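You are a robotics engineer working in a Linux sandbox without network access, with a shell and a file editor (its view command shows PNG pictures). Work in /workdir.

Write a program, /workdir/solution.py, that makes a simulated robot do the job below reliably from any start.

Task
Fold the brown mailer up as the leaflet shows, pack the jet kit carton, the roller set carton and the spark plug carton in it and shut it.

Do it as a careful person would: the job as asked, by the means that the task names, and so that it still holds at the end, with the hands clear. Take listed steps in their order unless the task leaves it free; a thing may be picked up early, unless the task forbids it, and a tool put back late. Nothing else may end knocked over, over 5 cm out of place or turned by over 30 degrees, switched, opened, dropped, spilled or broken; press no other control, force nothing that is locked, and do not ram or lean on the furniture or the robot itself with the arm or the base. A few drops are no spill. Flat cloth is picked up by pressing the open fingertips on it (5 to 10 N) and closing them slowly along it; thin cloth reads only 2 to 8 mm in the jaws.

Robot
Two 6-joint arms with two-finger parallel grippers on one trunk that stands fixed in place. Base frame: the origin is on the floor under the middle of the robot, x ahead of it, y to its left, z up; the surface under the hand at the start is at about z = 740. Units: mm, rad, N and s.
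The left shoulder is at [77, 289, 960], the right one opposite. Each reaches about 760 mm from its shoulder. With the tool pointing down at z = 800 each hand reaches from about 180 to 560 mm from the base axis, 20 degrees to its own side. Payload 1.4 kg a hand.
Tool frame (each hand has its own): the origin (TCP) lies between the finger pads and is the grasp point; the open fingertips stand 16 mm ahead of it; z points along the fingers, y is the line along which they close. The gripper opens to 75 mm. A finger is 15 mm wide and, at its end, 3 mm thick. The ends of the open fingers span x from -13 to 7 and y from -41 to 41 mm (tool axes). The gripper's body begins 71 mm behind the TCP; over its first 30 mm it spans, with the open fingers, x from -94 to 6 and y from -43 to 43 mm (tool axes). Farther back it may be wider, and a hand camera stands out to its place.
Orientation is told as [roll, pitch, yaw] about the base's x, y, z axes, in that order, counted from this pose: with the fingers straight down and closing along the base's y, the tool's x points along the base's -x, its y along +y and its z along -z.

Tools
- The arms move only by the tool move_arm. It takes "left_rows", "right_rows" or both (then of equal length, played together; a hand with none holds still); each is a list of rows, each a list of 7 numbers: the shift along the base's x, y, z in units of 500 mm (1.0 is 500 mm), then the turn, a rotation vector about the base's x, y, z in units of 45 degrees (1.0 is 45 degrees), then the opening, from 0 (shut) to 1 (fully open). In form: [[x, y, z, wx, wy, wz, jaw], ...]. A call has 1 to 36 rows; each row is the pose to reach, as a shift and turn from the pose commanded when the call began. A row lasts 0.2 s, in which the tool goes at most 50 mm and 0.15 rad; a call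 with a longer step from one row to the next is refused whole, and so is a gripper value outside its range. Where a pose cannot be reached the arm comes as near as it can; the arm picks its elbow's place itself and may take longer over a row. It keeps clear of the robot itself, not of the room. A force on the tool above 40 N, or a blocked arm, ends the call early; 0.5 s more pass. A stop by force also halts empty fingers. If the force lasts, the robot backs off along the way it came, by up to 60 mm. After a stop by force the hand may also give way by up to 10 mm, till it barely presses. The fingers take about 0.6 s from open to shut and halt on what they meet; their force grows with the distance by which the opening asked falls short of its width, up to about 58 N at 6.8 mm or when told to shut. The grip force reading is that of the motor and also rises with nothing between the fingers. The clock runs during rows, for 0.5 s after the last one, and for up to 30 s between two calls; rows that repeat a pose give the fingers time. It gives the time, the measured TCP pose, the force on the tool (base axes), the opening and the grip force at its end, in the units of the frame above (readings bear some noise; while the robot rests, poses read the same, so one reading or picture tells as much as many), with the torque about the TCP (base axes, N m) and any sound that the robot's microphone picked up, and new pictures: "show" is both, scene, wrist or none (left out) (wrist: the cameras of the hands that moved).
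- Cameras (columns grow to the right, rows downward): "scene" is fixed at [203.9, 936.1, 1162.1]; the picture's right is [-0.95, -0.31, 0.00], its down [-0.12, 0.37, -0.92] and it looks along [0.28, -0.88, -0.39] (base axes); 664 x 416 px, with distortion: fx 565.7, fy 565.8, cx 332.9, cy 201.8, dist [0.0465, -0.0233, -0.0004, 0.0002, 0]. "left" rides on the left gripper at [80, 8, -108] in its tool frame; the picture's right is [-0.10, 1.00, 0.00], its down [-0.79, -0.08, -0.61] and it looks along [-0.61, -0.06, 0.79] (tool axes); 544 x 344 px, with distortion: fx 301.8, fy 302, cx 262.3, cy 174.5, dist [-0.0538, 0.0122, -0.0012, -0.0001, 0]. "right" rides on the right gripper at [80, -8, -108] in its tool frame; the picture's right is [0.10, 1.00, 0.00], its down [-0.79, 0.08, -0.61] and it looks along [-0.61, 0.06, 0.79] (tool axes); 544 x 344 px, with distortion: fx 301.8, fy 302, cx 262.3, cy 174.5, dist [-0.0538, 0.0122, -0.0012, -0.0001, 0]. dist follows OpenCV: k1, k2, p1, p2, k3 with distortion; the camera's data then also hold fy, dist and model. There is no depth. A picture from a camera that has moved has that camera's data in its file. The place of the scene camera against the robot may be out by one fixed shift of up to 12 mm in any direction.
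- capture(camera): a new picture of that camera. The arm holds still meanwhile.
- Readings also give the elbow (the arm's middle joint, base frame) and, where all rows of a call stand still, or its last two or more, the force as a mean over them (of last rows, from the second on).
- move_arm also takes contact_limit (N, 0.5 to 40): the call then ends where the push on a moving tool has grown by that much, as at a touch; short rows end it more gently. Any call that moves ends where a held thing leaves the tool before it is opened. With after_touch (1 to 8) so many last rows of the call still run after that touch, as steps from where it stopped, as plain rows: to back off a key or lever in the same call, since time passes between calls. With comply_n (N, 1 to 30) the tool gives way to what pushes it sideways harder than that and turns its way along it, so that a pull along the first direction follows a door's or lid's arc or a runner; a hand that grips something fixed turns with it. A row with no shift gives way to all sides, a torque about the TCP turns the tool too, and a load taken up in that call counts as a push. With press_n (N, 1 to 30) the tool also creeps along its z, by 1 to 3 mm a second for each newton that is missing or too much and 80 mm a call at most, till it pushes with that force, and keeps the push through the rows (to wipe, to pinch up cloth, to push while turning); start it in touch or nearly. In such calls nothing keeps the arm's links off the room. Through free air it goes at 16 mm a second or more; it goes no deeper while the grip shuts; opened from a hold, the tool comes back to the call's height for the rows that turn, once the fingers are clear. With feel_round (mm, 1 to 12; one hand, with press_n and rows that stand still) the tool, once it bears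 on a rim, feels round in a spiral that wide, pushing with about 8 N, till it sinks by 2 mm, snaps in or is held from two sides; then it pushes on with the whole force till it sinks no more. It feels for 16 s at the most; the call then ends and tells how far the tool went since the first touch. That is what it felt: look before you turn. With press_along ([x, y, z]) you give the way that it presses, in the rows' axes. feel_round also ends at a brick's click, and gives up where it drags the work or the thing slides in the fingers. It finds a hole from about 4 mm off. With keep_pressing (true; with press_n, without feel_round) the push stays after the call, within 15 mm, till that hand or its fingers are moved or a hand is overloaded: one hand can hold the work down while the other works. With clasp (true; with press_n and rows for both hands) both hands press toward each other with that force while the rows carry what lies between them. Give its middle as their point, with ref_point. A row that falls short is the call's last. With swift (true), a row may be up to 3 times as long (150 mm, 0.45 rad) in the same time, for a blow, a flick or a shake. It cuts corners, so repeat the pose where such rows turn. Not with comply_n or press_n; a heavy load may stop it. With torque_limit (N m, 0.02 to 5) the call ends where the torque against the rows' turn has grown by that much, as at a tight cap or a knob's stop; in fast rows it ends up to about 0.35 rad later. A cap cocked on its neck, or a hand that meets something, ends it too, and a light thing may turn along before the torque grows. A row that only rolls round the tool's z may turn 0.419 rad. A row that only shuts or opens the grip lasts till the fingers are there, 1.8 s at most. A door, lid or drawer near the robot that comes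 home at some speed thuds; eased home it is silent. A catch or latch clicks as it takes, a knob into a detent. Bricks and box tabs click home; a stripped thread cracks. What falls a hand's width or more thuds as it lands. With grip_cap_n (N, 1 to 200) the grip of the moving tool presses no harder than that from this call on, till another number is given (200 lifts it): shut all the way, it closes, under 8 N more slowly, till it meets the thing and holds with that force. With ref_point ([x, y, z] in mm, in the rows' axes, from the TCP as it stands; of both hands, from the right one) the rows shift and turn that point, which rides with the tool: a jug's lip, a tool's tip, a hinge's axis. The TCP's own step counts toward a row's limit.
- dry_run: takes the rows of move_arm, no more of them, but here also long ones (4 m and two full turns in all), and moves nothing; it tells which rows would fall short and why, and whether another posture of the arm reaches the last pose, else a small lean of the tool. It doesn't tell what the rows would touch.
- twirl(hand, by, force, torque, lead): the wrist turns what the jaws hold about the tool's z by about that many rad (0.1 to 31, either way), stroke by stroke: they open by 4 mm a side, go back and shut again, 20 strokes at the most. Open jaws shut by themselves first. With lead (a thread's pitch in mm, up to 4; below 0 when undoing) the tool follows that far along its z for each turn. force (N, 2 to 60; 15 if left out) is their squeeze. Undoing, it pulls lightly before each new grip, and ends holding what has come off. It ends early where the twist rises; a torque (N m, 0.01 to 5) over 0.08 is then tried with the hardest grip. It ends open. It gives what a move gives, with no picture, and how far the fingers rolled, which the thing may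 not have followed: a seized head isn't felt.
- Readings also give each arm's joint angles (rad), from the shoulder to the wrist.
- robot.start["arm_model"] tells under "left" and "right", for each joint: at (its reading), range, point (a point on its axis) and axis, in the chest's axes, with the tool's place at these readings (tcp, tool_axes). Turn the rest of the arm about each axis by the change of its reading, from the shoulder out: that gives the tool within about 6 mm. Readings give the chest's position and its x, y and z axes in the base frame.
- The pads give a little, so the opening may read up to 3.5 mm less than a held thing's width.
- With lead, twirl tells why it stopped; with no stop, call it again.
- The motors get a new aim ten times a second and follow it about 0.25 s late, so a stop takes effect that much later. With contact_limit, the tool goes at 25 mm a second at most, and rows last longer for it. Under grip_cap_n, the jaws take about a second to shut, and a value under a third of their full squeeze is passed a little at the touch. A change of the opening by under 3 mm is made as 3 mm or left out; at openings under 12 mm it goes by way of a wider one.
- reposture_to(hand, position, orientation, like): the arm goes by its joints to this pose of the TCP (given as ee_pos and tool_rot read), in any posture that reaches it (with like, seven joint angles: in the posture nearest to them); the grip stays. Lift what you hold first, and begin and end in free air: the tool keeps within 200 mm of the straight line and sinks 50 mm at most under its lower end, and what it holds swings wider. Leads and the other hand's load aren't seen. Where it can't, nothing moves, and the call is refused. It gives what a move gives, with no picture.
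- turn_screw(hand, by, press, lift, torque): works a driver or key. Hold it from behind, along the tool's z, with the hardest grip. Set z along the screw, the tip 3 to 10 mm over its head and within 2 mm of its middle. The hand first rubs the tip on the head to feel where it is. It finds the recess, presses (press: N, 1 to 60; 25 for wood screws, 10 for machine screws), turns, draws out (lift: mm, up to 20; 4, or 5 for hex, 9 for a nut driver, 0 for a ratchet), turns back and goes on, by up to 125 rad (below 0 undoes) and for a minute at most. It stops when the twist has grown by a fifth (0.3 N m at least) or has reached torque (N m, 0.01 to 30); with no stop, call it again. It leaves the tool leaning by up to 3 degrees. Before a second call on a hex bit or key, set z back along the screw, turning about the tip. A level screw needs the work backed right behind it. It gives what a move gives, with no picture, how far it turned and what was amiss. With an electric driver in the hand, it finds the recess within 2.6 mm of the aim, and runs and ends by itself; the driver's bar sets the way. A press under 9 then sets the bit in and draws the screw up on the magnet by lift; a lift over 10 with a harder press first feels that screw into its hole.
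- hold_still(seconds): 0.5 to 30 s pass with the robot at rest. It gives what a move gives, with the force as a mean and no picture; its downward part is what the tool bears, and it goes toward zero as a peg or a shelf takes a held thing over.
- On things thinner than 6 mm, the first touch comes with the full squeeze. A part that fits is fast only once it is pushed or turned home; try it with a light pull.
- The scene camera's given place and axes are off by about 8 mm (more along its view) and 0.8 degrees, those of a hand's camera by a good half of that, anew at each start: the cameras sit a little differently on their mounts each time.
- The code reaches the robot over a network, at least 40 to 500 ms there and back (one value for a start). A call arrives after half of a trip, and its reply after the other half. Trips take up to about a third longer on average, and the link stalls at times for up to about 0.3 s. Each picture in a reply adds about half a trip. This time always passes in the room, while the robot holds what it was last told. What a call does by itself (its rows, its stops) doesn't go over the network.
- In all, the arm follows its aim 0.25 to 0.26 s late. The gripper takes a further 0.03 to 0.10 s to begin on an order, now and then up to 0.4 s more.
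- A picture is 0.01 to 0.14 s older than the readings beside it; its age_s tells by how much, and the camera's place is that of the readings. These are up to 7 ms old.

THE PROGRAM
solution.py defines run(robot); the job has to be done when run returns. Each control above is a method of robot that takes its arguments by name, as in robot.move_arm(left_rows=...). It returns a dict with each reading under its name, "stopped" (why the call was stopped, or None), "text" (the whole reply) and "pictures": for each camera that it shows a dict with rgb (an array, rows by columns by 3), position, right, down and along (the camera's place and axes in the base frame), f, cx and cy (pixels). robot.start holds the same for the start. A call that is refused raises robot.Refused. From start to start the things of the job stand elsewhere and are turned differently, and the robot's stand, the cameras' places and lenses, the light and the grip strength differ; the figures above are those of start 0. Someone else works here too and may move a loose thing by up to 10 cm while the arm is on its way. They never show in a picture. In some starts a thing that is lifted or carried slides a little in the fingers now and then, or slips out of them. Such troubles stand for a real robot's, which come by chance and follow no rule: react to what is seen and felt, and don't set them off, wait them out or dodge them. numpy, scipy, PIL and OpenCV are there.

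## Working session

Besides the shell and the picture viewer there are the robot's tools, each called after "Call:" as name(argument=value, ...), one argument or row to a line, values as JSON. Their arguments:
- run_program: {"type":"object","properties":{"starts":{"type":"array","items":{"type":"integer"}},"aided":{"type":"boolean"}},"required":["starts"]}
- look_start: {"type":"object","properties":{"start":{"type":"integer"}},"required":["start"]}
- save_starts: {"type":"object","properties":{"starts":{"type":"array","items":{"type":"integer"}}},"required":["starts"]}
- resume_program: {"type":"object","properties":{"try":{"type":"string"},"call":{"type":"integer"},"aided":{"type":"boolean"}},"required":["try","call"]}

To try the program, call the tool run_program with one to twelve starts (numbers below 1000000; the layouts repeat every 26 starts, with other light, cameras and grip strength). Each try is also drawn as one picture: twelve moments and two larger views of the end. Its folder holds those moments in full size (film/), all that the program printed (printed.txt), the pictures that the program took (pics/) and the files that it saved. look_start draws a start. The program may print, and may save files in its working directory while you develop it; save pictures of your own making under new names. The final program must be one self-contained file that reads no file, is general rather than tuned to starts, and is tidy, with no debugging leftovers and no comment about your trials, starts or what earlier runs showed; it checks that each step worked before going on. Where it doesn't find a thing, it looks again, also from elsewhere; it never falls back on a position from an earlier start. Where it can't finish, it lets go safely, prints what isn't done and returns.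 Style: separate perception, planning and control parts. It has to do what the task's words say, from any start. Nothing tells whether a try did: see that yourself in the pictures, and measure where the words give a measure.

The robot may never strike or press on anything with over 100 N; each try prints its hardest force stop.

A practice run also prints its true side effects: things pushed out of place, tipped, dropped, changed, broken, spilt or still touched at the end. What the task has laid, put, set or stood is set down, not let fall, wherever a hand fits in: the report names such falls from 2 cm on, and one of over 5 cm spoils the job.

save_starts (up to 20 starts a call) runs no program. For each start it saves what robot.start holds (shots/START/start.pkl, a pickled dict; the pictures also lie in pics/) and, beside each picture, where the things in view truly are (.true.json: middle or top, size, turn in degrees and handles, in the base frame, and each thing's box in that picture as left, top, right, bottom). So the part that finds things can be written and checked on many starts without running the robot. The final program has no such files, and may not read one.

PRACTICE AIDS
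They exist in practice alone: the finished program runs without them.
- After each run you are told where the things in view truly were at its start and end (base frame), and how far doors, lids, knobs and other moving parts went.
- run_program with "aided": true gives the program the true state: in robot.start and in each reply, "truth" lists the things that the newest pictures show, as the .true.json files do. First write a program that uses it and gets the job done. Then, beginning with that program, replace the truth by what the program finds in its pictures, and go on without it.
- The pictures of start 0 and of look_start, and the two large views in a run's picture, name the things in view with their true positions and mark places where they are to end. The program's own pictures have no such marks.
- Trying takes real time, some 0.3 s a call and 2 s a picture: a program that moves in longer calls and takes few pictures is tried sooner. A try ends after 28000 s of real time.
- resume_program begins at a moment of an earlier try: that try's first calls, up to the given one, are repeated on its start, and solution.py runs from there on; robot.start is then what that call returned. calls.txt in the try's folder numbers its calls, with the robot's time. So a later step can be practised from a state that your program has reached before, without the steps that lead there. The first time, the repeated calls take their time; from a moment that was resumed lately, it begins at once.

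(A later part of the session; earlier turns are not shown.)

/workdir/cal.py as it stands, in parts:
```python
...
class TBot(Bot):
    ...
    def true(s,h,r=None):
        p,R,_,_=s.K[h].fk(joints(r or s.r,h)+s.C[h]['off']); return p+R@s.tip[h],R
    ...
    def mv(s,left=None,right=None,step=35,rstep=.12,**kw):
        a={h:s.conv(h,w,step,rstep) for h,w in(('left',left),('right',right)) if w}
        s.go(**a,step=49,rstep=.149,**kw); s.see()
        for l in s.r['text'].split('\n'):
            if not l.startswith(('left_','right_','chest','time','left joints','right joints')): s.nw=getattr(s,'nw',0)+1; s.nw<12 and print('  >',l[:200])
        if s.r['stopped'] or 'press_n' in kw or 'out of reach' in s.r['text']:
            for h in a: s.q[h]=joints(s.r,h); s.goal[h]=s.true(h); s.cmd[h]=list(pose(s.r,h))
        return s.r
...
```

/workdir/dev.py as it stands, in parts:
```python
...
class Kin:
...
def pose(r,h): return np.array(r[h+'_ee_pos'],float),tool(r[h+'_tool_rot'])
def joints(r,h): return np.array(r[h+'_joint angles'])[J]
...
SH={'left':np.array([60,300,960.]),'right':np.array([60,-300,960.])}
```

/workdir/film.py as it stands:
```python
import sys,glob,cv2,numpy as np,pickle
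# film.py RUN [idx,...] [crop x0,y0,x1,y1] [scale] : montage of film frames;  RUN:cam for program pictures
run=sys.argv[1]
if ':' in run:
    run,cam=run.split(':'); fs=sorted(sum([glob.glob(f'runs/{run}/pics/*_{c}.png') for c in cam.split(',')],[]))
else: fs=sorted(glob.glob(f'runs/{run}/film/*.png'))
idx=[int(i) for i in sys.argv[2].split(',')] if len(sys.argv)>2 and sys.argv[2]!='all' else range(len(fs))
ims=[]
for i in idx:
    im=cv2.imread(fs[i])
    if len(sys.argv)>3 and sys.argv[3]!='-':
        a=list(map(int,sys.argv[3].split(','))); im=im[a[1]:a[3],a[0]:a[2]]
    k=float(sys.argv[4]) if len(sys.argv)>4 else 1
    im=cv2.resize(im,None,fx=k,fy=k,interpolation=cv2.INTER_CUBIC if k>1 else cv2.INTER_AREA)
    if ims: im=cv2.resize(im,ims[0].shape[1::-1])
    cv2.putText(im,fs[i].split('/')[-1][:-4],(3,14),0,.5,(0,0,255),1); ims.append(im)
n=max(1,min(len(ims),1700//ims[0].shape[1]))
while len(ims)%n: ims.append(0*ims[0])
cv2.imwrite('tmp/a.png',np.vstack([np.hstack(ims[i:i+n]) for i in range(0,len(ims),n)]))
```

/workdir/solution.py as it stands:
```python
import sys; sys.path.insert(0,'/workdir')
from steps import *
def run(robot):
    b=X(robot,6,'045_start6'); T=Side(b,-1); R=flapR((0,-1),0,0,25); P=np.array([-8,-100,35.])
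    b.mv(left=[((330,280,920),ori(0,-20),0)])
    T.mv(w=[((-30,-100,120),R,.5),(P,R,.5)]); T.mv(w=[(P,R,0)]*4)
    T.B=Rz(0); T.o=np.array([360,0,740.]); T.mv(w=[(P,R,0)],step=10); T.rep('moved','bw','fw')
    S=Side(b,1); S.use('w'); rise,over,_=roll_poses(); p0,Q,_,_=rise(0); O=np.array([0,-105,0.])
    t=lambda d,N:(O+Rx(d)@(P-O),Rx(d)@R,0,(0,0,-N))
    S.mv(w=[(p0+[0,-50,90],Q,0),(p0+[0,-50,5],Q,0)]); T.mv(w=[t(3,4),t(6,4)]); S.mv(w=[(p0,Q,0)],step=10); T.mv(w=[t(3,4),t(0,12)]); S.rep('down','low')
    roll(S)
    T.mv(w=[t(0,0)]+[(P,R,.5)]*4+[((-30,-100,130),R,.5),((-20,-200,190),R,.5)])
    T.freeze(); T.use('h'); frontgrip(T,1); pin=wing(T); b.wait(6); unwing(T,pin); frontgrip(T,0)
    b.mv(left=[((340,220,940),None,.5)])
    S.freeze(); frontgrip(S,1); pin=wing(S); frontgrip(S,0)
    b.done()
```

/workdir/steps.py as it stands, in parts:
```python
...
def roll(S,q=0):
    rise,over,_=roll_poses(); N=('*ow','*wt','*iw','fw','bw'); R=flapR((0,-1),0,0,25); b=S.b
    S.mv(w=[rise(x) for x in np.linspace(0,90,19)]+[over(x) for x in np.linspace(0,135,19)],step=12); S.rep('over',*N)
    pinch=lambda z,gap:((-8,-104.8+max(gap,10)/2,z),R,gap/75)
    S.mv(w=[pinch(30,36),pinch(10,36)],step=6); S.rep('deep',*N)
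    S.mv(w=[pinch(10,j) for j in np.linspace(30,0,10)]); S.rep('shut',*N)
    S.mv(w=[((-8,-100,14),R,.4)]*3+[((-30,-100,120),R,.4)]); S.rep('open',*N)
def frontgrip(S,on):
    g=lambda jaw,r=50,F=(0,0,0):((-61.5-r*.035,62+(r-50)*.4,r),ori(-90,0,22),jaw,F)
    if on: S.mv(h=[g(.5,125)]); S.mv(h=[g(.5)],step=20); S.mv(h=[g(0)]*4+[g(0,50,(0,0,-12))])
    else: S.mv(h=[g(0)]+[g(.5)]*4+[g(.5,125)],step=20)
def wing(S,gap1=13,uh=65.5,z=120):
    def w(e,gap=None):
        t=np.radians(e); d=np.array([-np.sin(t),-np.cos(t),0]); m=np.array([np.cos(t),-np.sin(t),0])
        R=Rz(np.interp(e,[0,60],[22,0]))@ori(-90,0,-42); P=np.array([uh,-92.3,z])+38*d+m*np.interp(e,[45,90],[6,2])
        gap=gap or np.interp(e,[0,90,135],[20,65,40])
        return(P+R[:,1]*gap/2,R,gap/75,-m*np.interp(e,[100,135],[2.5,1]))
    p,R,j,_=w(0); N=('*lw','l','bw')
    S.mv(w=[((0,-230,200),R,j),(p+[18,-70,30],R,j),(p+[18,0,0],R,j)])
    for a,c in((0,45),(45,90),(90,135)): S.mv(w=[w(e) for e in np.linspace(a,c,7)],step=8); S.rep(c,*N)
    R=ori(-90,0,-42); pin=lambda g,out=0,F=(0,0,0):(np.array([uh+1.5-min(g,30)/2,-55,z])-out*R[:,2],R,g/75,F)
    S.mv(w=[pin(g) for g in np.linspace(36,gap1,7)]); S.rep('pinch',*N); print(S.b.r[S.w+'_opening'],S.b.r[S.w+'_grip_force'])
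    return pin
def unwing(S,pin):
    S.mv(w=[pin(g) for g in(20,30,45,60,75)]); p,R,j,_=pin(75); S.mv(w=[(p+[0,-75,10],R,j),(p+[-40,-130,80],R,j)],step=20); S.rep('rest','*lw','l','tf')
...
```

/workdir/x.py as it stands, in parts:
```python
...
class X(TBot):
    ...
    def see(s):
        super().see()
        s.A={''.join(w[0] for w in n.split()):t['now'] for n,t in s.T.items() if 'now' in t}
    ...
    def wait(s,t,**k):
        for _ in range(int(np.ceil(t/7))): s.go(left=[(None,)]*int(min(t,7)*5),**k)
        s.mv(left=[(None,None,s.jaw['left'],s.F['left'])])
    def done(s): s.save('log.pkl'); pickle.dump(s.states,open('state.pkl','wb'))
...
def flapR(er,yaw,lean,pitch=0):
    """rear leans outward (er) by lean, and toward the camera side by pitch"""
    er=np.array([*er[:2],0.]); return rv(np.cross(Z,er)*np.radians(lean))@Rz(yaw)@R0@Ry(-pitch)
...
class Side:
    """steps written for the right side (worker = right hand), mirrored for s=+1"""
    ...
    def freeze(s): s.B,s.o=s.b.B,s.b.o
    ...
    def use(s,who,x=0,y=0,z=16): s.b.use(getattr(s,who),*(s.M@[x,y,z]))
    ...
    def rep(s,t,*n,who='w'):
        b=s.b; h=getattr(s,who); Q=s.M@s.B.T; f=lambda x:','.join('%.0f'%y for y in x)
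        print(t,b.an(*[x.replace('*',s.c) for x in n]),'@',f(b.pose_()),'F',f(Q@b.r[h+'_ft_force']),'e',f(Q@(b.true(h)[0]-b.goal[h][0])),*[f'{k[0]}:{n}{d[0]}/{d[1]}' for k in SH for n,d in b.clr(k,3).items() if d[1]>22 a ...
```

```bash
cd /workdir && cat >> x.py <<'E'
def fake(b,x,y,yaw):
    if type(b.robot).__name__!='Mock': return
    for t in b.r['truth']:
        if t['name']=='brown mailer': t['centre']=[x,y,741]; t[[k for k in t if k in('yaw','turn','turned')][0]]=yaw-90
    b.see()
E
sed -i "s/T.rep('moved'/fake(b,360,0,0); T.rep('moved'/" solution.py; python3 mock.py 045_start6 172
```

```text
IK! left [258.01 210.77 775.28] 22.5 [-0.28  0.33  3.05 -0.86  0.82  0.51]
IK! left [259.73 206.89 785.83] 46.1 [-0.23  0.21  3.05 -0.88  0.87  0.6 ]
IK! left [261.79 202.24 795.9 ] 67.4 [-0.17  0.05  3.05 -0.85  0.94  0.68]
IK! left [264.16 196.87 805.42] 85.4 [-0.09 -0.14  3.05 -0.76  1.02  0.77]
IK! left [266.83 190.84 814.34] 77.2 [-0.04 -0.27  3.05 -0.64  1.06  0.81]
IK! left [269.77 184.19 822.61] 66.8 [ 0.02 -0.35  3.05 -0.55  1.1   0.86]
IK! left [272.96 176.98 830.17] 55.0 [ 0.08 -0.4   3.05 -0.5   1.15  0.9 ]
IK! left [276.37 169.28 836.98] 42.3 [ 0.13 -0.43  3.05 -0.46  1.19  0.94]
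IK! left [279.87 161.37 844.06] 27.7 [ 0.19 -0.44  3.05 -0.43  1.24  0.98]
IK! left [283.6  152.93 850.35] 12.6 [ 0.25 -0.45  3.05 -0.41  1.28  1.01]
IK! right [ 453.05 -210.34  940.  ] 30.6 [0.06 0.77 0.98 1.54 1.3  0.53]
IK! right [ 453.05 -210.34  940.  ] 101.5 [0.04 0.96 0.63 1.54 1.25 0.55]
mock ok 37 calls
```

```bash
cd /workdir && cat vis.py && python3 - <<'E'
from x import *
L=pickle.load(open('runs/045_start6/log.pkl','rb')); print([t for t in L[-1]['truth'] if t['name'] in('brown mailer','brown mailer lid','jet kit carton')]); print([k for k in L[-1]]); print([l['text'].split('\n')[-1] for l in L if 'click' in l['text']], [l.get('heard') for l in L])
C,st=pickle.load(open('tmp/cal6.pkl','rb'))
for h in SH: k=Kin(st,h); print(k.rng.tolist()); 
print(k.at,k.pt,k.ax,k.tcp)
E
```

```text
from dev import *
from scipy.ndimage import map_coordinates
def arc(c,r,a0,a1,n): return [(c[0]+r*np.cos(a),c[1]+r*np.sin(a)) for a in np.radians(np.linspace(a0,a1,n))]
HALF=arc((-133.7,0),10.3,0,90,5)+[(-133.7,100),(-132,100),(-129.8,131.8),(-116,156.8),(-68.4,156.8),(-65,151.7),(-62.5,152),(-63,176.3),(-59,176.3),(-55.9,253),(-44,253.2),(-43,255.3),(-21,255.3),(-20,253.1),(20,253.1),(21,255.3),(43,255.3),(44,253.2),(55.9,253),(59,176.3),(63,176.3),(62.5,152),(65,151.7),(68.4,156.8),(116,156.8),(129.8,131.8),(132,100),(137.5,100),(143.1,115.4),(154,129.7),(169,143.3),(186.8,155.5),(224.5,155.5),(246.7,94),(254,92),(254,87.7),(301.3,87.2),(311.1,83.1),(317.7,76.3),(320.5,66.9),(320.5,0)]
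def outline(H=None):
    H=np.array(HALF if H is None else H); return np.vstack([H,H[-2:0:-1]*[1,-1]])
SLOTS=[np.array([(a*32-12.5,b*96.5-2),(a*32-12.5,b*96.5+2),(a*32+12.5,b*96.5+2),(a*32+12.5,b*96.5-2)])[::-1] for a in(1,-1) for b in(1,-1)]
def samples(poly,step=4,margin=2):
    P=[];N=[];I=[]
    for i,(a,b) in enumerate(zip(poly,np.roll(poly,-1,0))):
        L=np.linalg.norm(b-a)
        if L<2*margin+1: continue
        t=(b-a)/L; s=np.linspace(margin,L-margin,max(2,int(L/step)))
        P+=list(a+s[:,None]*t);N+=[(-t[1],t[0])]*len(s);I+=[(i,x/L) for x in s]
    return np.array(P),np.array(N),np.array(I)
def brown(c):
    im=c['rgb'].astype('f4'); return im[...,0]-im[...,2]
def brownmask(c):
    im=cv2.GaussianBlur(c['rgb'].astype('f4'),(0,0),1.2)+8
    return (im[...,0]/im[...,2]>1.28)&(im[...,0]/im[...,1]>1.07)
def coarse(c,s=4.):
    X,Y=np.meshgrid(np.arange(-200,1100,s),np.arange(-800,800,s),indexing='ij')
    uv,z,r=proj(np.dstack([X,Y,np.full_like(X,743)]),c)
    im=cv2.GaussianBlur(c['rgb'].astype('f4'),(0,0),1.2)
    m=brownmask(c); sc=np.where(m,1.,np.where(im.max(2)<75,0,-1.)).astype('f4')
    g=cv2.remap(sc,uv[...,0].astype('f4'),uv[...,1].astype('f4'),cv2.INTER_LINEAR); g[(z<0)|(r>2)]=0
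    best=(-1e9,)
    n=int(360/s)
    for a in np.arange(-100,100,3):
        o=outline()@Rz(a)[:2,:2].T
        t=np.zeros((2*n+1,2*n+1),'u1'); cv2.fillPoly(t,[np.round(o[:,::-1]/s+n).astype('i4')],1)
        t=2*t.astype('f4')-cv2.dilate(t,np.ones((11,11)))
        res=cv2.matchTemplate(g,t,cv2.TM_CCORR); _,mx,_,loc=cv2.minMaxLoc(res)
        if mx>best[0]: best=(mx,-200+(loc[1]+n)*s,-800+(loc[0]+n)*s,a)
    return best
def edges(c,p,R,P,N,reach,F=None):
    F=cv2.GaussianBlur(brown(c),(0,0),.7) if F is None else F
    P3=np.c_[P,np.full(len(P),3.)]; T=np.c_[N[:,1],-N[:,0],0*N[:,0]]
    uv,z,r=proj(P3,c,p,R); t=proj(P3+T,c,p,R)[0]-uv; n=np.c_[t[:,1],-t[:,0]]; n/=np.linalg.norm(n,axis=1)[:,None]
    o=proj(P3+np.c_[N,0*N[:,0]],c,p,R)[0]-uv; n*=np.sign((o*n).sum(1))[:,None]
    h,w=F.shape; ok=(z>20)&(r<2)&(uv[:,0]>4)&(uv[:,0]<w-5)&(uv[:,1]>4)&(uv[:,1]<h-5)
    s=np.arange(-reach-1.5,reach+1.51,.5); Q=uv[:,None]+s[None,:,None]*n[:,None]
    pr=map_coordinates(F,[Q[...,1],Q[...,0]],order=1,mode='nearest')
    g=pr[:,:-4]-pr[:,4:]; k=np.clip(g.argmax(1),1,g.shape[1]-2); i=np.arange(len(k))
    a,b,d=g[i,k-1],g[i,k],g[i,k+1]; off=s[k+2]+.5*np.clip(.5*(a-d)/np.minimum(a-2*b+d,-1e-3),-1,1)
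    ok&=(b>12)&(b>=a)&(b>=d)
    E=uv+off[:,None]*n
    out=E+4*n; lum=map_coordinates(cv2.GaussianBlur(c['rgb'][...,1].astype('f4'),(0,0),1),[out[:,1],out[:,0]],order=1,mode='nearest')
    return ok,E,n,P3,lum,(b*np.linalg.norm(t,axis=1))
def fitcam(c,p,R,H=None,reaches=(25,18,12,8,5,3,2),prior=(30,.15)):
    P,N,I=samples(outline(H)); p0,Q0=p.copy(),R.copy(); F=cv2.GaussianBlur(brown(c),(0,0),.7)
    for reach in reaches:
        ok,E,n,P3,lum,_=edges(c,p,R,P,N,reach,F)
        if ok.sum()<20: return p,R,dict(n=0,rms=9)
        E,n,P3=E[ok],n[ok],P3[ok]
        f=lambda x:((proj(P3,c,p+x[:3],rv(x[3:])@R)[0]-E)*n).sum(1)
        for it in range(4):
            e=f(np.zeros(6)); D=np.diag([1e-2]*3+[1e-4]*3); Jm=np.array([(f(d)-e)/d.sum() for d in D]).T
            sc=max(.35,reach/5); w=1/(1+(e/sc)**2)**2/sc**2/4
            W=np.diag([1/prior[0]**2]*3+[1/prior[1]**2]*3)
            A=Jm.T@(w[:,None]*Jm); x=-np.linalg.solve(A+W,Jm.T@(w*e)+W@np.r_[p-p0,lg(R@Q0.T)])
            p=p+x[:3];R=rv(x[3:])@R
    good=np.abs(e)<1
    return p,R,dict(n=int(good.sum()),tot=int(ok.sum()),rms=float(np.sqrt(np.mean(e[good]**2))),info=A,I=I[ok][good],E=E[good],nrm=n[good],P=P3[good],e=e[good])
def findcam(c,b=None):
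    if b is None: b=coarse(c)[1:]
    B=Rz(b[2]); o=np.array([b[0],b[1],740])
    return fitcam(c,B.T@(c['position']-o),B.T@camR(c))
def draw(c,p,R,polys,k=2):
    im=cv2.resize(c['rgb'][:,:,::-1],None,fx=k,fy=k,interpolation=cv2.INTER_CUBIC)
    for o in polys:
        if o.shape[1]==2: o=np.c_[o,np.full(len(o),3.)]
        o=np.vstack([np.linspace(a,b,8) for a,b in zip(o,np.roll(o,-1,0))]); uv,z,r=proj(o,c,p,R); g=(z>10)&(r<2)
        uv=((uv+.5)*k-.5)*16
        for i in range(len(o)-1):
            if g[i] and g[i+1]: cv2.line(im,tuple(uv[i].astype(int)),tuple(uv[i+1].astype(int)),(0,0,255),1,cv2.LINE_AA,4)
    return im
def truth(i):
    T={}
    for c in ['scene','left','right']:
        for t in json.load(open(f'/workdir/shots/{i}/pics/000_{c}.true.json'))['things']: T[t['name']]=t
    return T
import json
def blankpose(things):
    m=[t for t in things if t['name']=='brown mailer'][0]; c=np.array(m['centre'][:2]); a=m['yaw']+90
    num=0
    for t in things:
        if 'pivot' in t and ('outer' in t['name']): 
            d=np.array(t['pivot'][:2])-c; num+=(d[1]-1j*d[0])*(1 if 'left' in t['name'] else -1)
    if num: a=(a+np.degrees(np.angle(num)))/2
    return c[0],c[1],a
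[{'name': 'brown mailer', 'centre': [431.0, 10.0, 741.0], 'size': [206.0, 123.0, 3.0], 'yaw': -75.0, 'tilt': 0, 'foot_top_z': [740.0, 743.0]}, {'name': 'jet kit carton', 'centre': [424.0, 412.0, 748.0], 'size': [70.0, 46.0, 17.0], 'yaw': 46.0, 'tilt': 0, 'foot_top_z': [740.0, 757.0]}, {'name': 'brown mailer lid', 'centre': [495.0, 28.0, 874.0], 'moves': 'turns', 'axis': [0.27, -0.96, 0.0], 'pivot': [493.0, 27.0, 814.0], 'now': 0.4, 'shut_open': [90.0, 0.0]}]
['stopped', 'text', 'time', 'left_ee_pos', 'left_tool_rot', 'left_ft_force', 'left_ft_torque', 'left_opening', 'left_grip_force', 'left_joint angles', 'left_elbow', 'right_ee_pos', 'right_tool_rot', 'right_ft_force', 'right_ft_torque', 'right_opening', 'right_grip_force', 'right_joint angles', 'right_elbow', "left joints allow a turn about the tool's z of", 'chest position', 'chest axes', 'truth', 'pictures', 'cmd']
['heard: click, click'] [None, None, None, 'click, click', None, None, None, None, None, None]
[[-2.58309, 3.01942], [-1.53589, 2.05949], [0.03491, 3.05433], [-1.53589, 1.53589], [0.03491, 3.10669], [-2.05949, 2.05949]]
[[-2.58309, 3.01942], [-1.53589, 2.05949], [0.03491, 3.05433], [-1.53589, 1.53589], [0.03491, 3.10669], [-2.05949, 2.05949]]
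[0.53 0.26 1.64 1.24 1.57 0.53] [[  60.1 -300.1  919.1]
 [  77.3 -289.9  960. ]
 [ 135.7 -255.5 1215.1]
 [ 352.2 -128.  1192.7]
 [ 386.2 -108.1 1118.6]
 [ 352.  -128.  1083.4]] [[ 0.    0.    1.  ]
 [-0.51  0.86  0.  ]
 [-0.51  0.86  0.  ]
 [-0.51  0.86  0.  ]
 [-0.86 -0.51  0.  ]
 [-0.    0.   -1.  ]] [ 307.6 -127.6  952.5]
```

```bash
cd /workdir && sed -i "s/    for t in b.r\['truth'\]:/    for t in b.r['truth']:\n        t.pop('pivot',0)/" x.py && sed -i 's/\[:12\]))/[::3][:10]))/' mock.py && python3 mock.py 045_start6 172
```

```text
IK! right [ 458.77 -196.55  890.  ] 0.0 [-0.11  0.85  1.19  1.5   0.94  0.94]
IK! left [360. 230. 940.] 0.0 [-0.    0.55  1.39  1.52  1.13 -0.08]
IK! left [360. 230. 940.] 4.3 [-0.07  0.59  1.39  1.54  1.08  0.18]
IK! left [360. 230. 940.] 2.8 [-0.13  0.59  1.44  1.54  1.04  0.45]
IK! left [360. 230. 940.] 0.0 [-0.19  0.56  1.52  1.51  0.99  0.74]
IK! left [458.77 196.55 890.  ] 1.8 [-0.09  0.97  1.02  1.54  0.93  0.97]
mock ok 37 calls
```

```bash
cd /workdir && sed -i 's/((0,-230,200),R,j),(p+\[18,-70,30\],R,j)/((-10,-190,130),R,j),(p+[18,-50,0],R,j)/; s/\[0,60\],\[22,0\]/[0,60],[15,0]/' steps.py && sed -i 's/((340,220,940),None,.5)/((330,200,880),None,.5)/; s/((-20,-200,190),R,.5)/((-30,-190,140),R,.5)/' solution.py && python3 mock.py 045_start6 172
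```

```text
mock ok 37 calls
```

Call:
resume_program(
  try="runs/045_start6",
  call=172,
  aided=true,
)

```text
start 6: the program ran to its end; ended at 539 s after 37 calls; force stops 0; side effects: none; picture: runs/046_start6/film.png
truly, at the start (base frame, mm): brown mailer middle [373.0, 85.0, 741.0], turned -98.0 degrees; jet kit carton middle [424.0, 412.0, 748.0], turned 46.0 degrees; brown mailer inside top [377.0, 85.0, 743.0], turned -98.0 degrees; roller set carton middle [499.0, -298.0, 749.0], turned 95.0 degrees; spark plug carton middle [353.0, -313.0, 750.0], turned 102.0 degrees; brown mailer right inner wall middle [344.0, -132.0, 741.0], turned to 0.0 degrees (shut 90.0, open 0.0); brown mailer front wall middle [276.0, 98.0, 741.0], turned to 0.0 degrees (shut 90.0, open 0.0); brown mailer right wall top middle [349.0, -93.0, 741.0], turned to 0.0 degrees (shut 90.0, open 0.0); brown mailer right outer wall middle [355.0, -53.0, 741.0], turned to 0.0 degrees (shut 90.0, open 0.0); brown mailer right front ear middle [260.0, -28.0, 741.0], turned to -0.0 degrees (shut 90.0, open 0.0); brown mailer left front ear middle [295.0, 225.0, 741.0], turned to -0.0 degrees (shut 90.0, open 0.0); brown mailer left outer wall middle [392.0, 224.0, 741.0], turned to 0.0 degrees (shut 90.0, open 0.0); brown mailer right back ear middle [452.0, -54.0, 741.0], turned to 0.0 degrees (shut 90.0, open 0.0); brown mailer back wall middle [471.0, 72.0, 741.0], turned to -0.0 degrees (shut 90.0, open 0.0); brown mailer left wall top middle [397.0, 264.0, 741.0], turned to 0.0 degrees (shut 90.0, open 0.0); brown mailer left back ear middle [486.0, 199.0, 741.0], turned to 0.0 degrees (shut 90.0, open 0.0)
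truly, at the end (base frame, mm): brown mailer middle [262.0, 191.0, 741.0], turned -108.0 degrees; jet kit carton middle [429.0, 413.0, 748.0], turned 49.0 degrees; spark plug carton middle [353.0, -313.0, 750.0], turned 102.0 degrees; brown mailer right lid wing middle [282.0, 59.0, 875.0], turned to 2.7 degrees (shut 90.0, open 0.0); brown mailer lid middle [320.0, 172.0, 874.0], turned to 0.7 degrees (shut 90.0, open 0.0); brown mailer right wall top middle [231.0, 96.0, 815.0], turned to 83.3 degrees (shut 90.0, open 0.0); brown mailer right outer wall middle [230.0, 92.0, 778.0], turned to 89.7 degrees (shut 90.0, open 0.0); brown mailer right inner wall middle [232.0, 99.0, 779.0], turned to 96.1 degrees (shut 90.0, open 0.0); brown mailer back wall middle [320.0, 172.0, 778.0], turned to 90.2 degrees (shut 90.0, open 0.0); brown mailer tuck flap middle [318.0, 173.0, 967.0], turned to 1.3 degrees (shut 90.0, open 0.0); brown mailer left lid wing middle [356.0, 286.0, 875.0], turned to 0.0 degrees (shut 90.0, open 0.0); brown mailer left back ear middle [326.0, 278.0, 777.0], turned to 84.9 degrees (shut 90.0, open 0.0); brown mailer front wall middle [203.0, 210.0, 778.0], turned to 90.0 degrees (shut 90.0, open 0.0); brown mailer left front ear middle [262.0, 303.0, 777.0], turned to 75.4 degrees (shut 90.0, open 0.0); brown mailer left outer wall middle [305.0, 324.0, 741.0], turned to -0.0 degrees (shut 90.0, open 0.0); brown mailer left wall top middle [317.0, 362.0, 742.0], turned to 0.3 degrees (shut 90.0, open 0.0)
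truly, parts that move: brown mailer right inner wall turns from 90 (shut) to 0 (open) degrees: 0 at the start, 0 to 99.2 on the way, 96.1 at the end; brown mailer front wall turns from 90 (shut) to 0 (open) degrees: 0 at the start, 0 to 90 on the way, 90 at the end; brown mailer right wall top turns from 90 (shut) to 0 (open) degrees: 0 at the start, 0 to 97.5 on the way, 83.3 at the end; brown mailer right outer wall turns from 90 (shut) to 0 (open) degrees: 0 at the start, 0 to 89.8 on the way, 89.7 at the end; brown mailer right front ear turns from 90 (shut) to 0 (open) degrees: -0 at the start, -0 to 89.6 on the way, 89.6 at the end; brown mailer left front ear turns from 90 (shut) to 0 (open) degrees: -0 at the start, -0 to 75.5 on the way, 75.4 at the end; brown mailer left outer wall turns from 90 (shut) to 0 (open) degrees: 0 at the start, -0.1 to 1 on the way, -0 at the end; brown mailer right back ear turns from 90 (shut) to 0 (open) degrees: 0 at the start, 0 to 89.6 on the way, 89.6 at the end
337,16,-19,0 F -2,0,0 e -1,2,1
13.0 0.1
rest rlw2 l0 tf-0 @ 330,21,-25,0 F 2,-0,0 e -3,3,-2
IK! left [400.98 197.53 870.  ] 0.0 [0.07 0.86 1.19 1.51 1.16 0.15]
IK! left [400.98 197.53 870.  ] 0.0 [0.05 0.89 1.17 1.53 1.14 0.24]
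IK! left [400.98 197.53 870.  ] 5.8 [0.03 0.91 1.14 1.54 1.13 0.33]
IK! left [400.98 197.53 870.  ] 10.6 [0.02 0.93 1.13 1.54 1.11 0.41]
IK! left [400.98 197.53 870.  ] 13.7 [-0.    0.95  1.12  1.54  1.09  0.5 ]
IK! left [400.98 197.53 870.  ] 15.1 [-0.02  0.96  1.12  1.54  1.07  0.6 ]
IK! left [400.98 197.53 870.  ] 14.8 [-0.04  0.96  1.13  1.54  1.05  0.69]
IK! left [494.8 140.4 860. ] 41.3 [-0.    1.08  0.9   1.54  1.03  0.72]
IK! left [494.8 140.4 860. ] 115.4 [0.02 1.33 0.38 1.54 1.02 0.76]
IK! left [494.8 140.4 860. ] 118.5 [0.05 1.21 0.6  1.54 1.   0.82]
IK! left [494.8 140.4 860. ] 99.6 [0.07 1.23 0.6  1.54 0.98 0.87]
IK! left [473.73  95.05 860.  ] 97.0 [0.12 1.23 0.6  1.54 0.97 0.91]
IK! left [473.73  95.05 860.  ] 93.7 [0.16 1.22 0.6  1.54 0.95 0.95]
  > left hand out of reach, approached as far as the arm can: row 20 (row 20: joint 4 at its end (1 is at the shoulder); short by 7.0 mm and 0.105 rad)
IK! left [457.41 102.63 860.  ] 0.0 [0.08 0.9  0.95 1.52 1.16 0.73]
IK! left [457.41 102.63 860.  ] 2.2 [0.09 0.93 0.91 1.54 1.14 0.75]
IK! left [457.41 102.63 860.  ] 9.2 [0.09 0.97 0.87 1.54 1.12 0.77]
IK! left [457.41 102.63 860.  ] 16.8 [0.1  1.01 0.82 1.54 1.1  0.79]
IK! left [457.41 102.63 860.  ] 25.2 [0.11 1.06 0.77 1.54 1.08 0.8 ]
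IK! left [457.41 102.63 860.  ] 34.6 [0.12 1.1  0.71 1.54 1.06 0.82]
IK! left [457.41 102.63 860.  ] 45.8 [0.13 1.16 0.64 1.54 1.04 0.83]
IK! left [457.41 102.63 860.  ] 60.1 [0.13 1.22 0.55 1.54 1.02 0.85]
IK! left [457.41 102.63 860.  ] 81.4 [0.14 1.29 0.41 1.54 1.   0.87]
IK! left [457.41 102.63 860.  ] 95.4 [0.15 1.36 0.31 1.54 0.98 0.89]
IK! left [457.41 102.63 860.  ] 104.9 [0.16 1.32 0.41 1.54 0.96 0.91]
IK! left [454.74 104.26 860.  ] 67.0 [0.15 1.3  0.48 1.54 0.95 0.92]
IK! left [451.84 105.4  860.  ] 29.9 [0.14 1.2  0.7  1.54 0.94 0.95]
IK! left [448.8  106.02 860.  ] 6.3 [0.14 1.13 0.83 1.54 0.93 0.98]
IK! left [445.67 106.11 860.  ] 0.0 [0.13 1.07 0.94 1.49 0.92 1.02]
  > the left forearm leant on something, up to 10 N
45 llw0 l4 bw90 @ 260,190,-16,1 F 7,-3,-1 e -10,6,-1 r:rlw-1/49
90 llw0 l4 bw90 @ 260,190,-16,2 F -1,-0,0 e -3,8,-1 r:rlw-1/80
135 llw0 l4 bw90 @ 260,190,-16,2 F 2,-1,-1 e 3,2,-1 r:rlw-1/80
pinch llw0 l4 bw90 @ 260,191,-16,2 F -2,1,-0 e -1,1,-0 r:rlw-1/80
13.0 0.0
```

```bash
cd /workdir && grep -v 'IK!' runs/046_start6/printed.txt | head -16 | cut -c1-200; ls runs/046_start6/film; python3 film.py 046_start6 6,7,8,9,10,11 - 0.8; sed -n 173,183p runs/046_start6/calls.txt | cut -d' ' -f1,2 | tr '\n' ';'
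```

```text
moved bw88 fw88 @ 367,2,0,1 F 4,2,1 e 5,2,3 r:row-1/26 r:rwt-1/28 r:riw0/44
down low0 @ 367,1,-0,1 F 0,0,-1 e 38,21,46 r:rfe2/42 r:rwt-1/46 r:riw-1/23
over low0 lwt1 liw1 fw88 bw88 @ 367,1,-1,1 F 2,2,-1 e 40,22,47 r:rfe1/42 r:row0/28 r:rwt-1/46
deep low-0 lwt1 liw1 fw88 bw88 @ 367,0,-1,1 F -1,-1,2 e 40,23,49 r:rfe2/42 r:row-1/28 r:rwt-1/46 r:riw-1/46
shut low-0 lwt1 liw1 fw88 bw88 @ 367,0,-1,0 F 1,0,-0 e 38,21,45 r:row-1/28 r:rwt-1/28 r:riw-1/46
open low-0 lwt1 liw1 fw88 bw88 @ 366,0,-1,0 F 0,-0,-3 e 39,23,45 r:row-1/28 r:rwt-1/28 r:riw-1/46
45 rlw2 l0 bw88 @ 345,9,-12,0 F 5,-1,-1 e -10,5,0 r:rlw1/55
90 rlw2 l0 bw88 @ 338,15,-18,0 F 1,0,-1 e -3,8,3 r:rlw0/66
135 rlw2 l0 bw88 @ 338,15,-18,0 F -4,-1,1 e 2,3,3
pinch rlw2 l0 bw88 @ 337,16,-19,0 F -2,0,0 e -1,2,1
13.0 0.1
rest rlw2 l0 tf-0 @ 330,21,-25,0 F 2,-0,0 e -3,3,-2
  > left hand out of reach, approached as far as the arm can: row 20 (row 20: joint 4 at its end (1 is at the shoulder); short by 7.0 mm and 0.105 rad)
  > the left forearm leant on something, up to 10 N
45 llw0 l4 bw90 @ 260,190,-16,1 F 7,-3,-1 e -10,6,-1 r:rlw-1/49
90 llw0 l4 bw90 @ 260,190,-16,2 F -1,-0,0 e -3,8,-1 r:rlw-1/80
00_414s.png
01_436s.png
02_436s.png
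03_460s.png
04_460s.png
05_485s.png
06_485s.png
07_511s.png
08_511s.png
09_539s.png
10_539s.png
11_539s.png
173 438.5;174 440.2;175 442.0;176 444.7;177 447.6;178 448.8;179 450.7;180 452.1;181 460.0;182 461.1;183 462.9;
```

View /workdir/tmp/a.png

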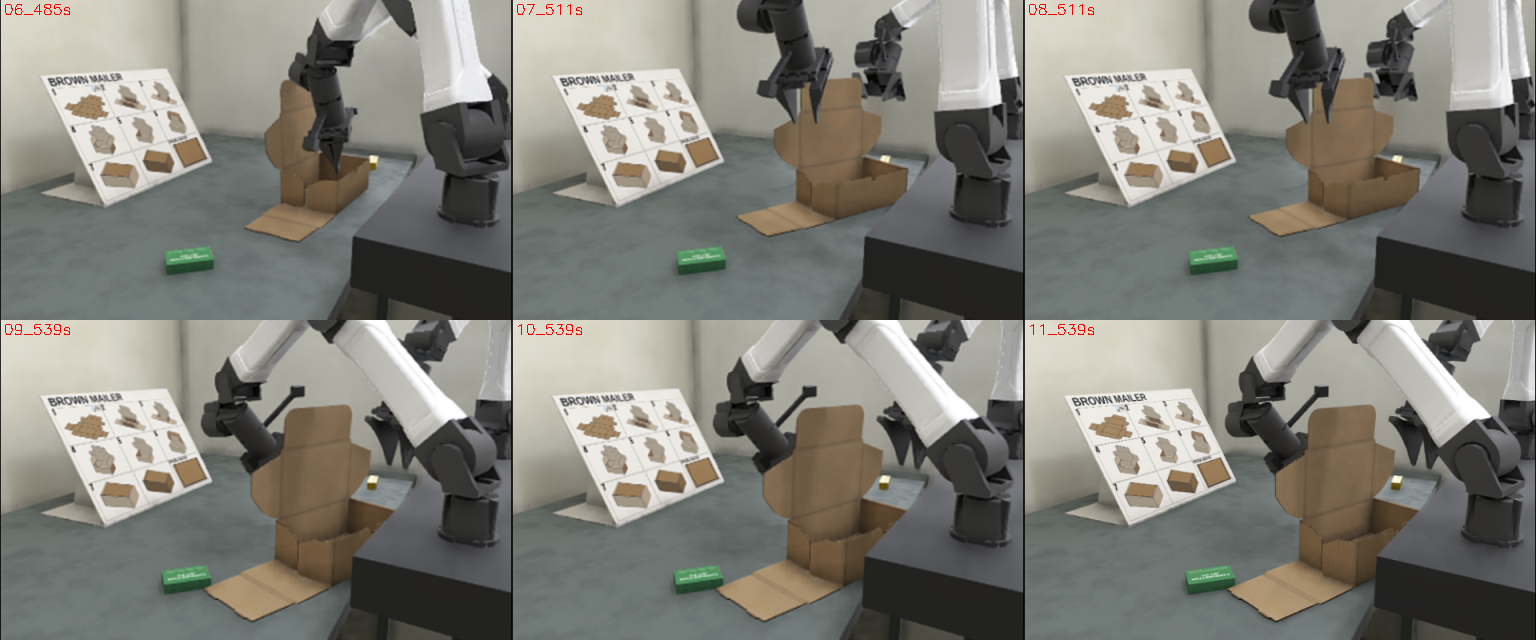

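```bash
cd /workdir
python3 - <<'E'
s=open('/workdir/cal.py').read()
s=s.replace("for h in a: s.q[h]=joints(s.r,h);","for h in (SH if s.r['stopped'] else a): s.F[h]=np.zeros(3); s.q[h]=joints(s.r,h);")
open('/workdir/cal.py','w').write(s)
s=open('/workdir/steps.py').read()
s=s.replace("S.mv(w=[pinch(10,j) for j in np.linspace(30,0,10)]); S.rep('shut',*N)","S.mv(w=[pinch(10,30),(pinch(10,14)[0],R,28/75)]); S.mv(w=[(pinch(10,14)[0],R,0)]*2); S.rep('shut',*N)")
open('/workdir/steps.py','w').write(s)
s=open('/workdir/solution.py').read()
s=s.replace("    b.mv(left=[((330,280","    h='left'; b.q[h]=joints(b.r,h); b.goal[h]=b.true(h); b.cmd[h]=list(pose(b.r,h))\n    b.mv(left=[((330,280")
s=s.replace("    S.freeze(); frontgrip(S,1)","    if b.A['rlw']<60 and type(robot).__name__!='Mock': return b.done()\n    S.freeze(); frontgrip(S,1)")
open('/workdir/solution.py','w').write(s)
E
python3 mock.py 045_start6 172
```

```text
mock ok 38 calls
```

Call:
resume_program(
  try="runs/045_start6",
  call=172,
  aided=true,
)

```text
start 6: the program ran to its end; ended at 511 s after 29 calls; force stops 0; side effects: none; picture: runs/047_start6/film.png
truly, at the start (base frame, mm): brown mailer middle [373.0, 85.0, 741.0], turned -98.0 degrees; jet kit carton middle [424.0, 412.0, 748.0], turned 46.0 degrees; brown mailer inside top [377.0, 85.0, 743.0], turned -98.0 degrees; roller set carton middle [499.0, -298.0, 749.0], turned 95.0 degrees; spark plug carton middle [353.0, -313.0, 750.0], turned 102.0 degrees; brown mailer right inner wall middle [344.0, -132.0, 741.0], turned to 0.0 degrees (shut 90.0, open 0.0); brown mailer front wall middle [276.0, 98.0, 741.0], turned to 0.0 degrees (shut 90.0, open 0.0); brown mailer right wall top middle [349.0, -93.0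, 741.0], turned to 0.0 degrees (shut 90.0, open 0.0); brown mailer right outer wall middle [355.0, -53.0, 741.0], turned to 0.0 degrees (shut 90.0, open 0.0); brown mailer right front ear middle [260.0, -28.0, 741.0], turned to -0.0 degrees (shut 90.0, open 0.0); brown mailer left front ear middle [295.0, 225.0, 741.0], turned to -0.0 degrees (shut 90.0, open 0.0); brown mailer left outer wall middle [392.0, 224.0, 741.0], turned to 0.0 degrees (shut 90.0, open 0.0); brown mailer right back ear middle [452.0, -54.0, 741.0], turned to 0.0 degrees (shut 90.0, open 0.0); brown mailer back wall middle [471.0, 72.0, 741.0], turned to -0.0 degrees (shut 90.0, open 0.0); brown mailer left wall top middle [397.0, 264.0, 741.0], turned to 0.0 degrees (shut 90.0, open 0.0); brown mailer left back ear middle [486.0, 199.0, 741.0], turned to 0.0 degrees (shut 90.0, open 0.0)
truly, at the end (base frame, mm): brown mailer middle [307.0, -6.0, 741.0], turned -108.0 degrees; jet kit carton middle [424.0, 412.0, 748.0], turned 46.0 degrees; brown mailer inside top [311.0, -8.0, 743.0], turned -108.0 degrees; spark plug carton middle [353.0, -313.0, 750.0], turned 102.0 degrees; brown mailer right lid wing middle [331.0, -140.0, 875.0], turned to 1.3 degrees (shut 90.0, open 0.0); brown mailer left inner wall middle [352.0, 132.0, 812.0], turned to 42.8 degrees (shut 90.0, open 0.0); brown mailer left wall top middle [359.0, 153.0, 780.0], turned to 56.6 degrees (shut 90.0, open 0.0); brown mailer left lid wing middle [406.0, 87.0, 875.0], turned to 0.0 degrees (shut 90.0, open 0.0); brown mailer left front ear middle [305.0, 106.0, 778.0], turned to 77.6 degrees (shut 90.0, open 0.0); brown mailer left outer wall middle [349.0, 122.0, 759.0], turned to 29.0 degrees (shut 90.0, open 0.0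); brown mailer tuck flap middle [371.0, -27.0, 967.0], turned to 0.3 degrees (shut 90.0, open 0.0); brown mailer lid middle [369.0, -27.0, 874.0], turned to 0.9 degrees (shut 90.0, open 0.0); brown mailer right wall top middle [276.0, -102.0, 815.0], turned to 83.2 degrees (shut 90.0, open 0.0); brown mailer right back ear middle [309.0, -113.0, 778.0], turned to 89.5 degrees (shut 90.0, open 0.0); brown mailer right outer wall middle [275.0, -105.0, 778.0], turned to 89.6 degrees (shut 90.0, open 0.0); brown mailer right inner wall middle [277.0, -98.0, 779.0], turned to 96.2 degrees (shut 90.0, open 0.0)
truly, parts that move: brown mailer right inner wall turns from 90 (shut) to 0 (open) degrees: 0 at the start, 0 to 97.8 on the way, 96.2 at the end; brown mailer front wall turns from 90 (shut) to 0 (open) degrees: 0 at the start, 0 to 88 on the way, 86.2 at the end; brown mailer right wall top turns from 90 (shut) to 0 (open) degrees: 0 at the start, 0 to 83.2 on the way, 83.2 at the end; brown mailer right outer wall turns from 90 (shut) to 0 (open) degrees: 0 at the start, 0 to 89.9 on the way, 89.6 at the end; brown mailer right front ear turns from 90 (shut) to 0 (open) degrees: -0 at the start, -0 to 89.6 on the way, 89.6 at the end; brown mailer left front ear turns from 90 (shut) to 0 (open) degrees: -0 at the start, -0 to 107.9 on the way, 77.6 at the end; brown mailer left outer wall turns from 90 (shut) to 0 (open) degrees: 0 at the start, 0 to 90.3 on the way, 29 at the end; brown mailer right back ear turns from 90 (shut) to 0 (open) degrees: 0 at the start, 0 to 89.6 on the way, 89.5 at the end
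moved bw88 fw88 @ 368,2,0,1 F 2,1,1 e 7,3,3 r:row-1/25 r:rwt-1/26 r:riw0/44
down low3 @ 366,2,-0,1 F 0,-2,-0 e -1,0,0 r:rfe1/42 r:rwt-1/46 r:riw-1/28
over low90 lwt100 liw34 fw87 bw88 @ 367,0,-1,0 F 1,1,2 e 2,3,8 l:lfe2/23 l:lwt0/32 r:row-1/26 r:rwt-1/28 r:riw0/46
deep low90 lwt100 liw55 fw87 bw88 @ 367,0,-1,0 F 0,-1,3 e 7,2,11 l:lfe2/59 l:low-1/62 l:lwt-1/64 r:row-1/26 r:rwt-1/28 r:riw0/46
  > stopped in row 2 (left hand): the held thing left the tool; the commanded pose is now the measured one
shut low89 lwt81 liw87 fw87 bw88 @ 368,-2,-1,0 F -2,-2,5 e 8,8,10 l:lwt0/64 r:row-1/26 r:rwt-1/32 r:riw0/44
open low50 lwt57 liw43 fw87 bw88 @ 365,4,-0,1 F 1,-1,-3 e -3,0,-3 r:rfe1/39 r:rwt-1/28 r:riw-1/28
45 rlw2 l0 bw88 @ 340,-15,-11,3 F 2,-2,0 e -14,5,-2
90 rlw2 l1 bw88 @ 332,-17,-15,5 F -2,-1,-0 e -7,6,2
135 rlw2 l1 bw88 @ 332,-17,-15,5 F -1,-0,1 e -0,1,1
pinch rlw2 l1 bw88 @ 331,-17,-15,5 F -1,-1,-0 e -4,-0,-1
13.0 0.1
rest rlw1 l1 tf0 @ 307,-6,-18,0 F -0,1,-1 e -5,2,-3 l:fw-1/40 l:lfe2/46
```

```bash
cd /workdir && cat > solution.py <<'E'
import sys; sys.path.insert(0,'/workdir')
from steps import *
def run(robot):
    b=X(robot,6,'047_start6'); T=Side(b,-1); R=flapR((0,-1),0,0,25); P=np.array([-8,-100,35.]); S=Side(b,1); N=('*ow','*wt','*iw','fw','bw')
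    for i in range(3):
        b.mv(left=[(None,None,0)]*3); S.rep('shut',*N); print(b.r['left_opening'],b.r['left_grip_force'])
    S.mv(w=[((-8,-100,14),R,.4)]*3+[((-30,-100,120),R,.4)]); S.rep('open',*N)
    T.mv(w=[(P,R,.5)]*4+[((-30,-100,130),R,.5),((-30,-190,140),R,.5)]); T.rep('off')
    T.freeze(); T.use('h'); frontgrip(T,1); T.rep('grip','fw',who='h'); print(b.r['left_opening']); pin=wing(T); b.wait(6); unwing(T,pin); frontgrip(T,0)
    b.mv(left=[((330,200,880),None,.5)])
    if b.A['rlw']<60 and type(robot).__name__!='Mock': return b.done()
    S.freeze(); frontgrip(S,1); pin=wing(S); frontgrip(S,0)
    b.done()
E
python3 mock.py 047_start6 184
```

```text
mock ok 28 calls
```

Call:
resume_program(
  try="runs/047_start6",
  call=184,
  aided=true,
)

```text
start 6: the program ran to its end; ended at 547 s after 29 calls; force stops 0; side effects: none; picture: runs/048_start6/film.png
truly, at the start (base frame, mm): brown mailer middle [373.0, 85.0, 741.0], turned -98.0 degrees; jet kit carton middle [424.0, 412.0, 748.0], turned 46.0 degrees; brown mailer inside top [377.0, 85.0, 743.0], turned -98.0 degrees; roller set carton middle [499.0, -298.0, 749.0], turned 95.0 degrees; spark plug carton middle [353.0, -313.0, 750.0], turned 102.0 degrees; brown mailer right inner wall middle [344.0, -132.0, 741.0], turned to 0.0 degrees (shut 90.0, open 0.0); brown mailer front wall middle [276.0, 98.0, 741.0], turned to 0.0 degrees (shut 90.0, open 0.0); brown mailer right wall top middle [349.0, -93.0, 741.0], turned to 0.0 degrees (shut 90.0, open 0.0); brown mailer right outer wall middle [355.0, -53.0, 741.0], turned to 0.0 degrees (shut 90.0, open 0.0); brown mailer right front ear middle [260.0, -28.0, 741.0], turned to -0.0 degrees (shut 90.0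, open 0.0); brown mailer left front ear middle [295.0, 225.0, 741.0], turned to -0.0 degrees (shut 90.0, open 0.0); brown mailer left outer wall middle [392.0, 224.0, 741.0], turned to 0.0 degrees (shut 90.0, open 0.0); brown mailer right back ear middle [452.0, -54.0, 741.0], turned to 0.0 degrees (shut 90.0, open 0.0); brown mailer back wall middle [471.0, 72.0, 741.0], turned to -0.0 degrees (shut 90.0, open 0.0); brown mailer left wall top middle [397.0, 264.0, 741.0], turned to 0.0 degrees (shut 90.0, open 0.0); brown mailer left back ear middle [486.0, 199.0, 741.0], turned to 0.0 degrees (shut 90.0, open 0.0)
truly, at the end (base frame, mm): brown mailer middle [363.0, 3.0, 741.0], turned -66.0 degrees; jet kit carton middle [424.0, 412.0, 748.0], turned 46.0 degrees; brown mailer inside top [367.0, 4.0, 743.0], turned -66.0 degrees; roller set carton middle [499.0, -298.0, 749.0], turned 95.0 degrees; spark plug carton middle [353.0, -313.0, 750.0], turned 102.0 degrees; brown mailer lid middle [418.0, 26.0, 874.0], turned to 0.9 degrees (shut 90.0, open 0.0); brown mailer left lid wing middle [369.0, 136.0, 875.0], turned to 1.4 degrees (shut 90.0, open 0.0); brown mailer tuck flap middle [416.0, 26.0, 967.0], turned to -0.6 degrees (shut 90.0, open 0.0); brown mailer back wall middle [419.0, 27.0, 778.0], turned to 90.4 degrees (shut 90.0, open 0.0); brown mailer left wall top middle [323.0, 94.0, 815.0], turned to 80.4 degrees (shut 90.0, open 0.0); brown mailer right lid wing middle [428.0, -65.0, 874.0], turned to 98.1 degrees (shut 90.0, open 0.0); brown mailer right wall top middle [403.0, -89.0, 815.0], turned to 83.6 degrees (shut 90.0, open 0.0); brown mailer front wall middle [307.0, -22.0, 778.0], turned to 90.9 degrees (shut 90.0, open 0.0); brown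 mailer right front ear middle [373.0, -102.0, 776.0], turned to 89.6 degrees (shut 90.0, open 0.0); brown mailer left inner wall middle [325.0, 91.0, 780.0], turned to 98.9 degrees (shut 90.0, open 0.0); brown mailer left outer wall middle [322.0, 97.0, 778.0], turned to 89.7 degrees (shut 90.0, open 0.0)
truly, parts that move: brown mailer right inner wall turns from 90 (shut) to 0 (open) degrees: 0 at the start, 0 to 97.8 on the way, 95.9 at the end; brown mailer front wall turns from 90 (shut) to 0 (open) degrees: 0 at the start, 0 to 91 on the way, 90.9 at the end; brown mailer right wall top turns from 90 (shut) to 0 (open) degrees: 0 at the start, 0 to 83.6 on the way, 83.6 at the end; brown mailer right outer wall turns from 90 (shut) to 0 (open) degrees: 0 at the start, 0 to 90.1 on the way, 89.7 at the end; brown mailer right front ear turns from 90 (shut) to 0 (open) degrees: -0 at the start, -0 to 89.7 on the way, 89.6 at the end; brown mailer left front ear turns from 90 (shut) to 0 (open) degrees: -0 at the start, -0 to 90 on the way, 89.6 at the end; brown mailer left outer wall turns from 90 (shut) to 0 (open) degrees: 0 at the start, 0 to 90.3 on the way, 89.7 at the end; brown mailer right back ear turns from 90 (shut) to 0 (open) degrees: 0 at the start, 0 to 0 on the way, 0 at the end
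t-1/46 l:liw1/39 r:row-1/26 r:rwt-1/32 r:riw0/44
8.6 42.1
open low90 lwt78 liw101 fw87 bw87 @ 367,-4,-1,0 F 1,0,-2 e -4,-2,-3 r:row-1/25 r:rwt-1/32 r:riw0/44
off  @ 367,-4,-1,0 F 2,2,1 e -4,-2,-4
grip fw89 @ 366,-4,-1,0 F -1,1,12 e -1,1,-2
2.6
45 rlw14 l7 bw87 @ 365,-5,-2,2 F 3,-2,-0 e 1,-3,-2 l:fw-1/28 r:rlw-1/28
90 rlw77 l6 bw87 @ 365,-4,-1,2 F 5,-4,-1 e 6,-6,-1
135 rlw126 l-2 bw87 @ 366,-3,-1,0 F -0,-2,1 e -2,-4,-3
  > heard: click, click
pinch rlw166 l0 bw90 @ 366,-3,-1,0 F -2,-2,0 e -3,-4,-4
11.7 1.0
rest rlw98 l-1 tf0 @ 366,-3,-1,0 F 0,0,-1 e -4,1,-4
IK! right [297.44 -93.77 865.  ] 23.4 [-0.06  0.02  2.25  0.78  0.87  2.06]
IK! right [297.44 -93.77 865.  ] 56.4 [-0.03 -0.03  2.31  0.73  0.88  2.06]
IK! right [297.44 -93.77 865.  ] 89.4 [-0.   -0.08  2.36  0.69  0.9   2.06]
IK! right [297.44 -93.77 865.  ] 122.3 [ 0.03 -0.13  2.41  0.65  0.92  2.06]
IK! right [297.44 -93.77 865.  ] 154.9 [ 0.06 -0.18  2.46  0.62  0.95  2.06]
IK! right [297.44 -93.77 865.  ] 187.3 [ 0.09 -0.22  2.5   0.59  0.98  2.06]
IK! right [297.44 -93.77 865.  ] 219.4 [ 0.13 -0.26  2.54  0.56  1.01  2.06]
IK! right [297.44 -93.77 865.  ] 251.1 [ 0.16 -0.3   2.58  0.55  1.04  2.06]
IK! right [297.44 -93.77 865.  ] 282.5 [ 0.2  -0.33  2.61  0.53  1.07  2.06]
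IK! right [297.44 -93.77 865.  ] 313.6 [ 0.24 -0.36  2.64  0.52  1.1   2.06]
IK! right [297.44 -93.77 865.  ] 344.3 [ 0.28 -0.39  2.66  0.52  1.13  2.06]
IK! right [297.44 -93.77 865.  ] 374.6 [ 0.32 -0.42  2.69  0.52  1.16  2.06]
IK! right [297.44 -93.77 865.  ] 404.5 [ 0.35 -0.44  2.71  0.53  1.18  2.06]
IK! right [297.44 -93.77 865.  ] 434.0 [ 0.39 -0.46  2.72  0.53  1.21  2.06]
IK! right [297.44 -93.77 865.  ] 463.1 [ 0.42 -0.48  2.74  0.54  1.23  2.06]
IK! right [297.44 -93.77 865.  ] 491.9 [ 0.46 -0.5   2.75  0.56  1.25  2.06]
IK! right [297.44 -93.77 865.  ] 520.2 [ 0.49 -0.51  2.76  0.57  1.26  2.06]
IK! right [297.44 -93.77 865.  ] 548.1 [ 0.51 -0.53  2.77  0.58  1.27  2.06]
IK! right [297.44 -93.77 865.  ] 575.5 [ 0.54 -0.54  2.78  0.6   1.27  2.06]
IK! right [297.44 -93.77 865.  ] 601.5 [ 0.56 -0.57  2.8   0.61  1.26  2.06]
  > right hand out of reach, approached as far as the arm can: row 1 (row 1: joint 6 at its end (1 is at the shoulder); short by 4.0 mm and 0.122 rad)
45 llw2 l1 bw90 @ 358,2,13,0 F 2,-1,-0 e -11,4,-2 l:llw-1/57
90 llw2 l1 bw90 @ 349,-1,18,0 F 1,0,-1 e -3,5,3 l:llw-1/63
135 llw2 l1 bw90 @ 349,-1,18,0 F -2,0,-0 e 2,0,4 l:l2/66 l:llw2/68
pinch llw2 l1 bw90 @ 347,-2,19,0 F -2,1,-0 e -1,-0,1
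12.5 0.1
```

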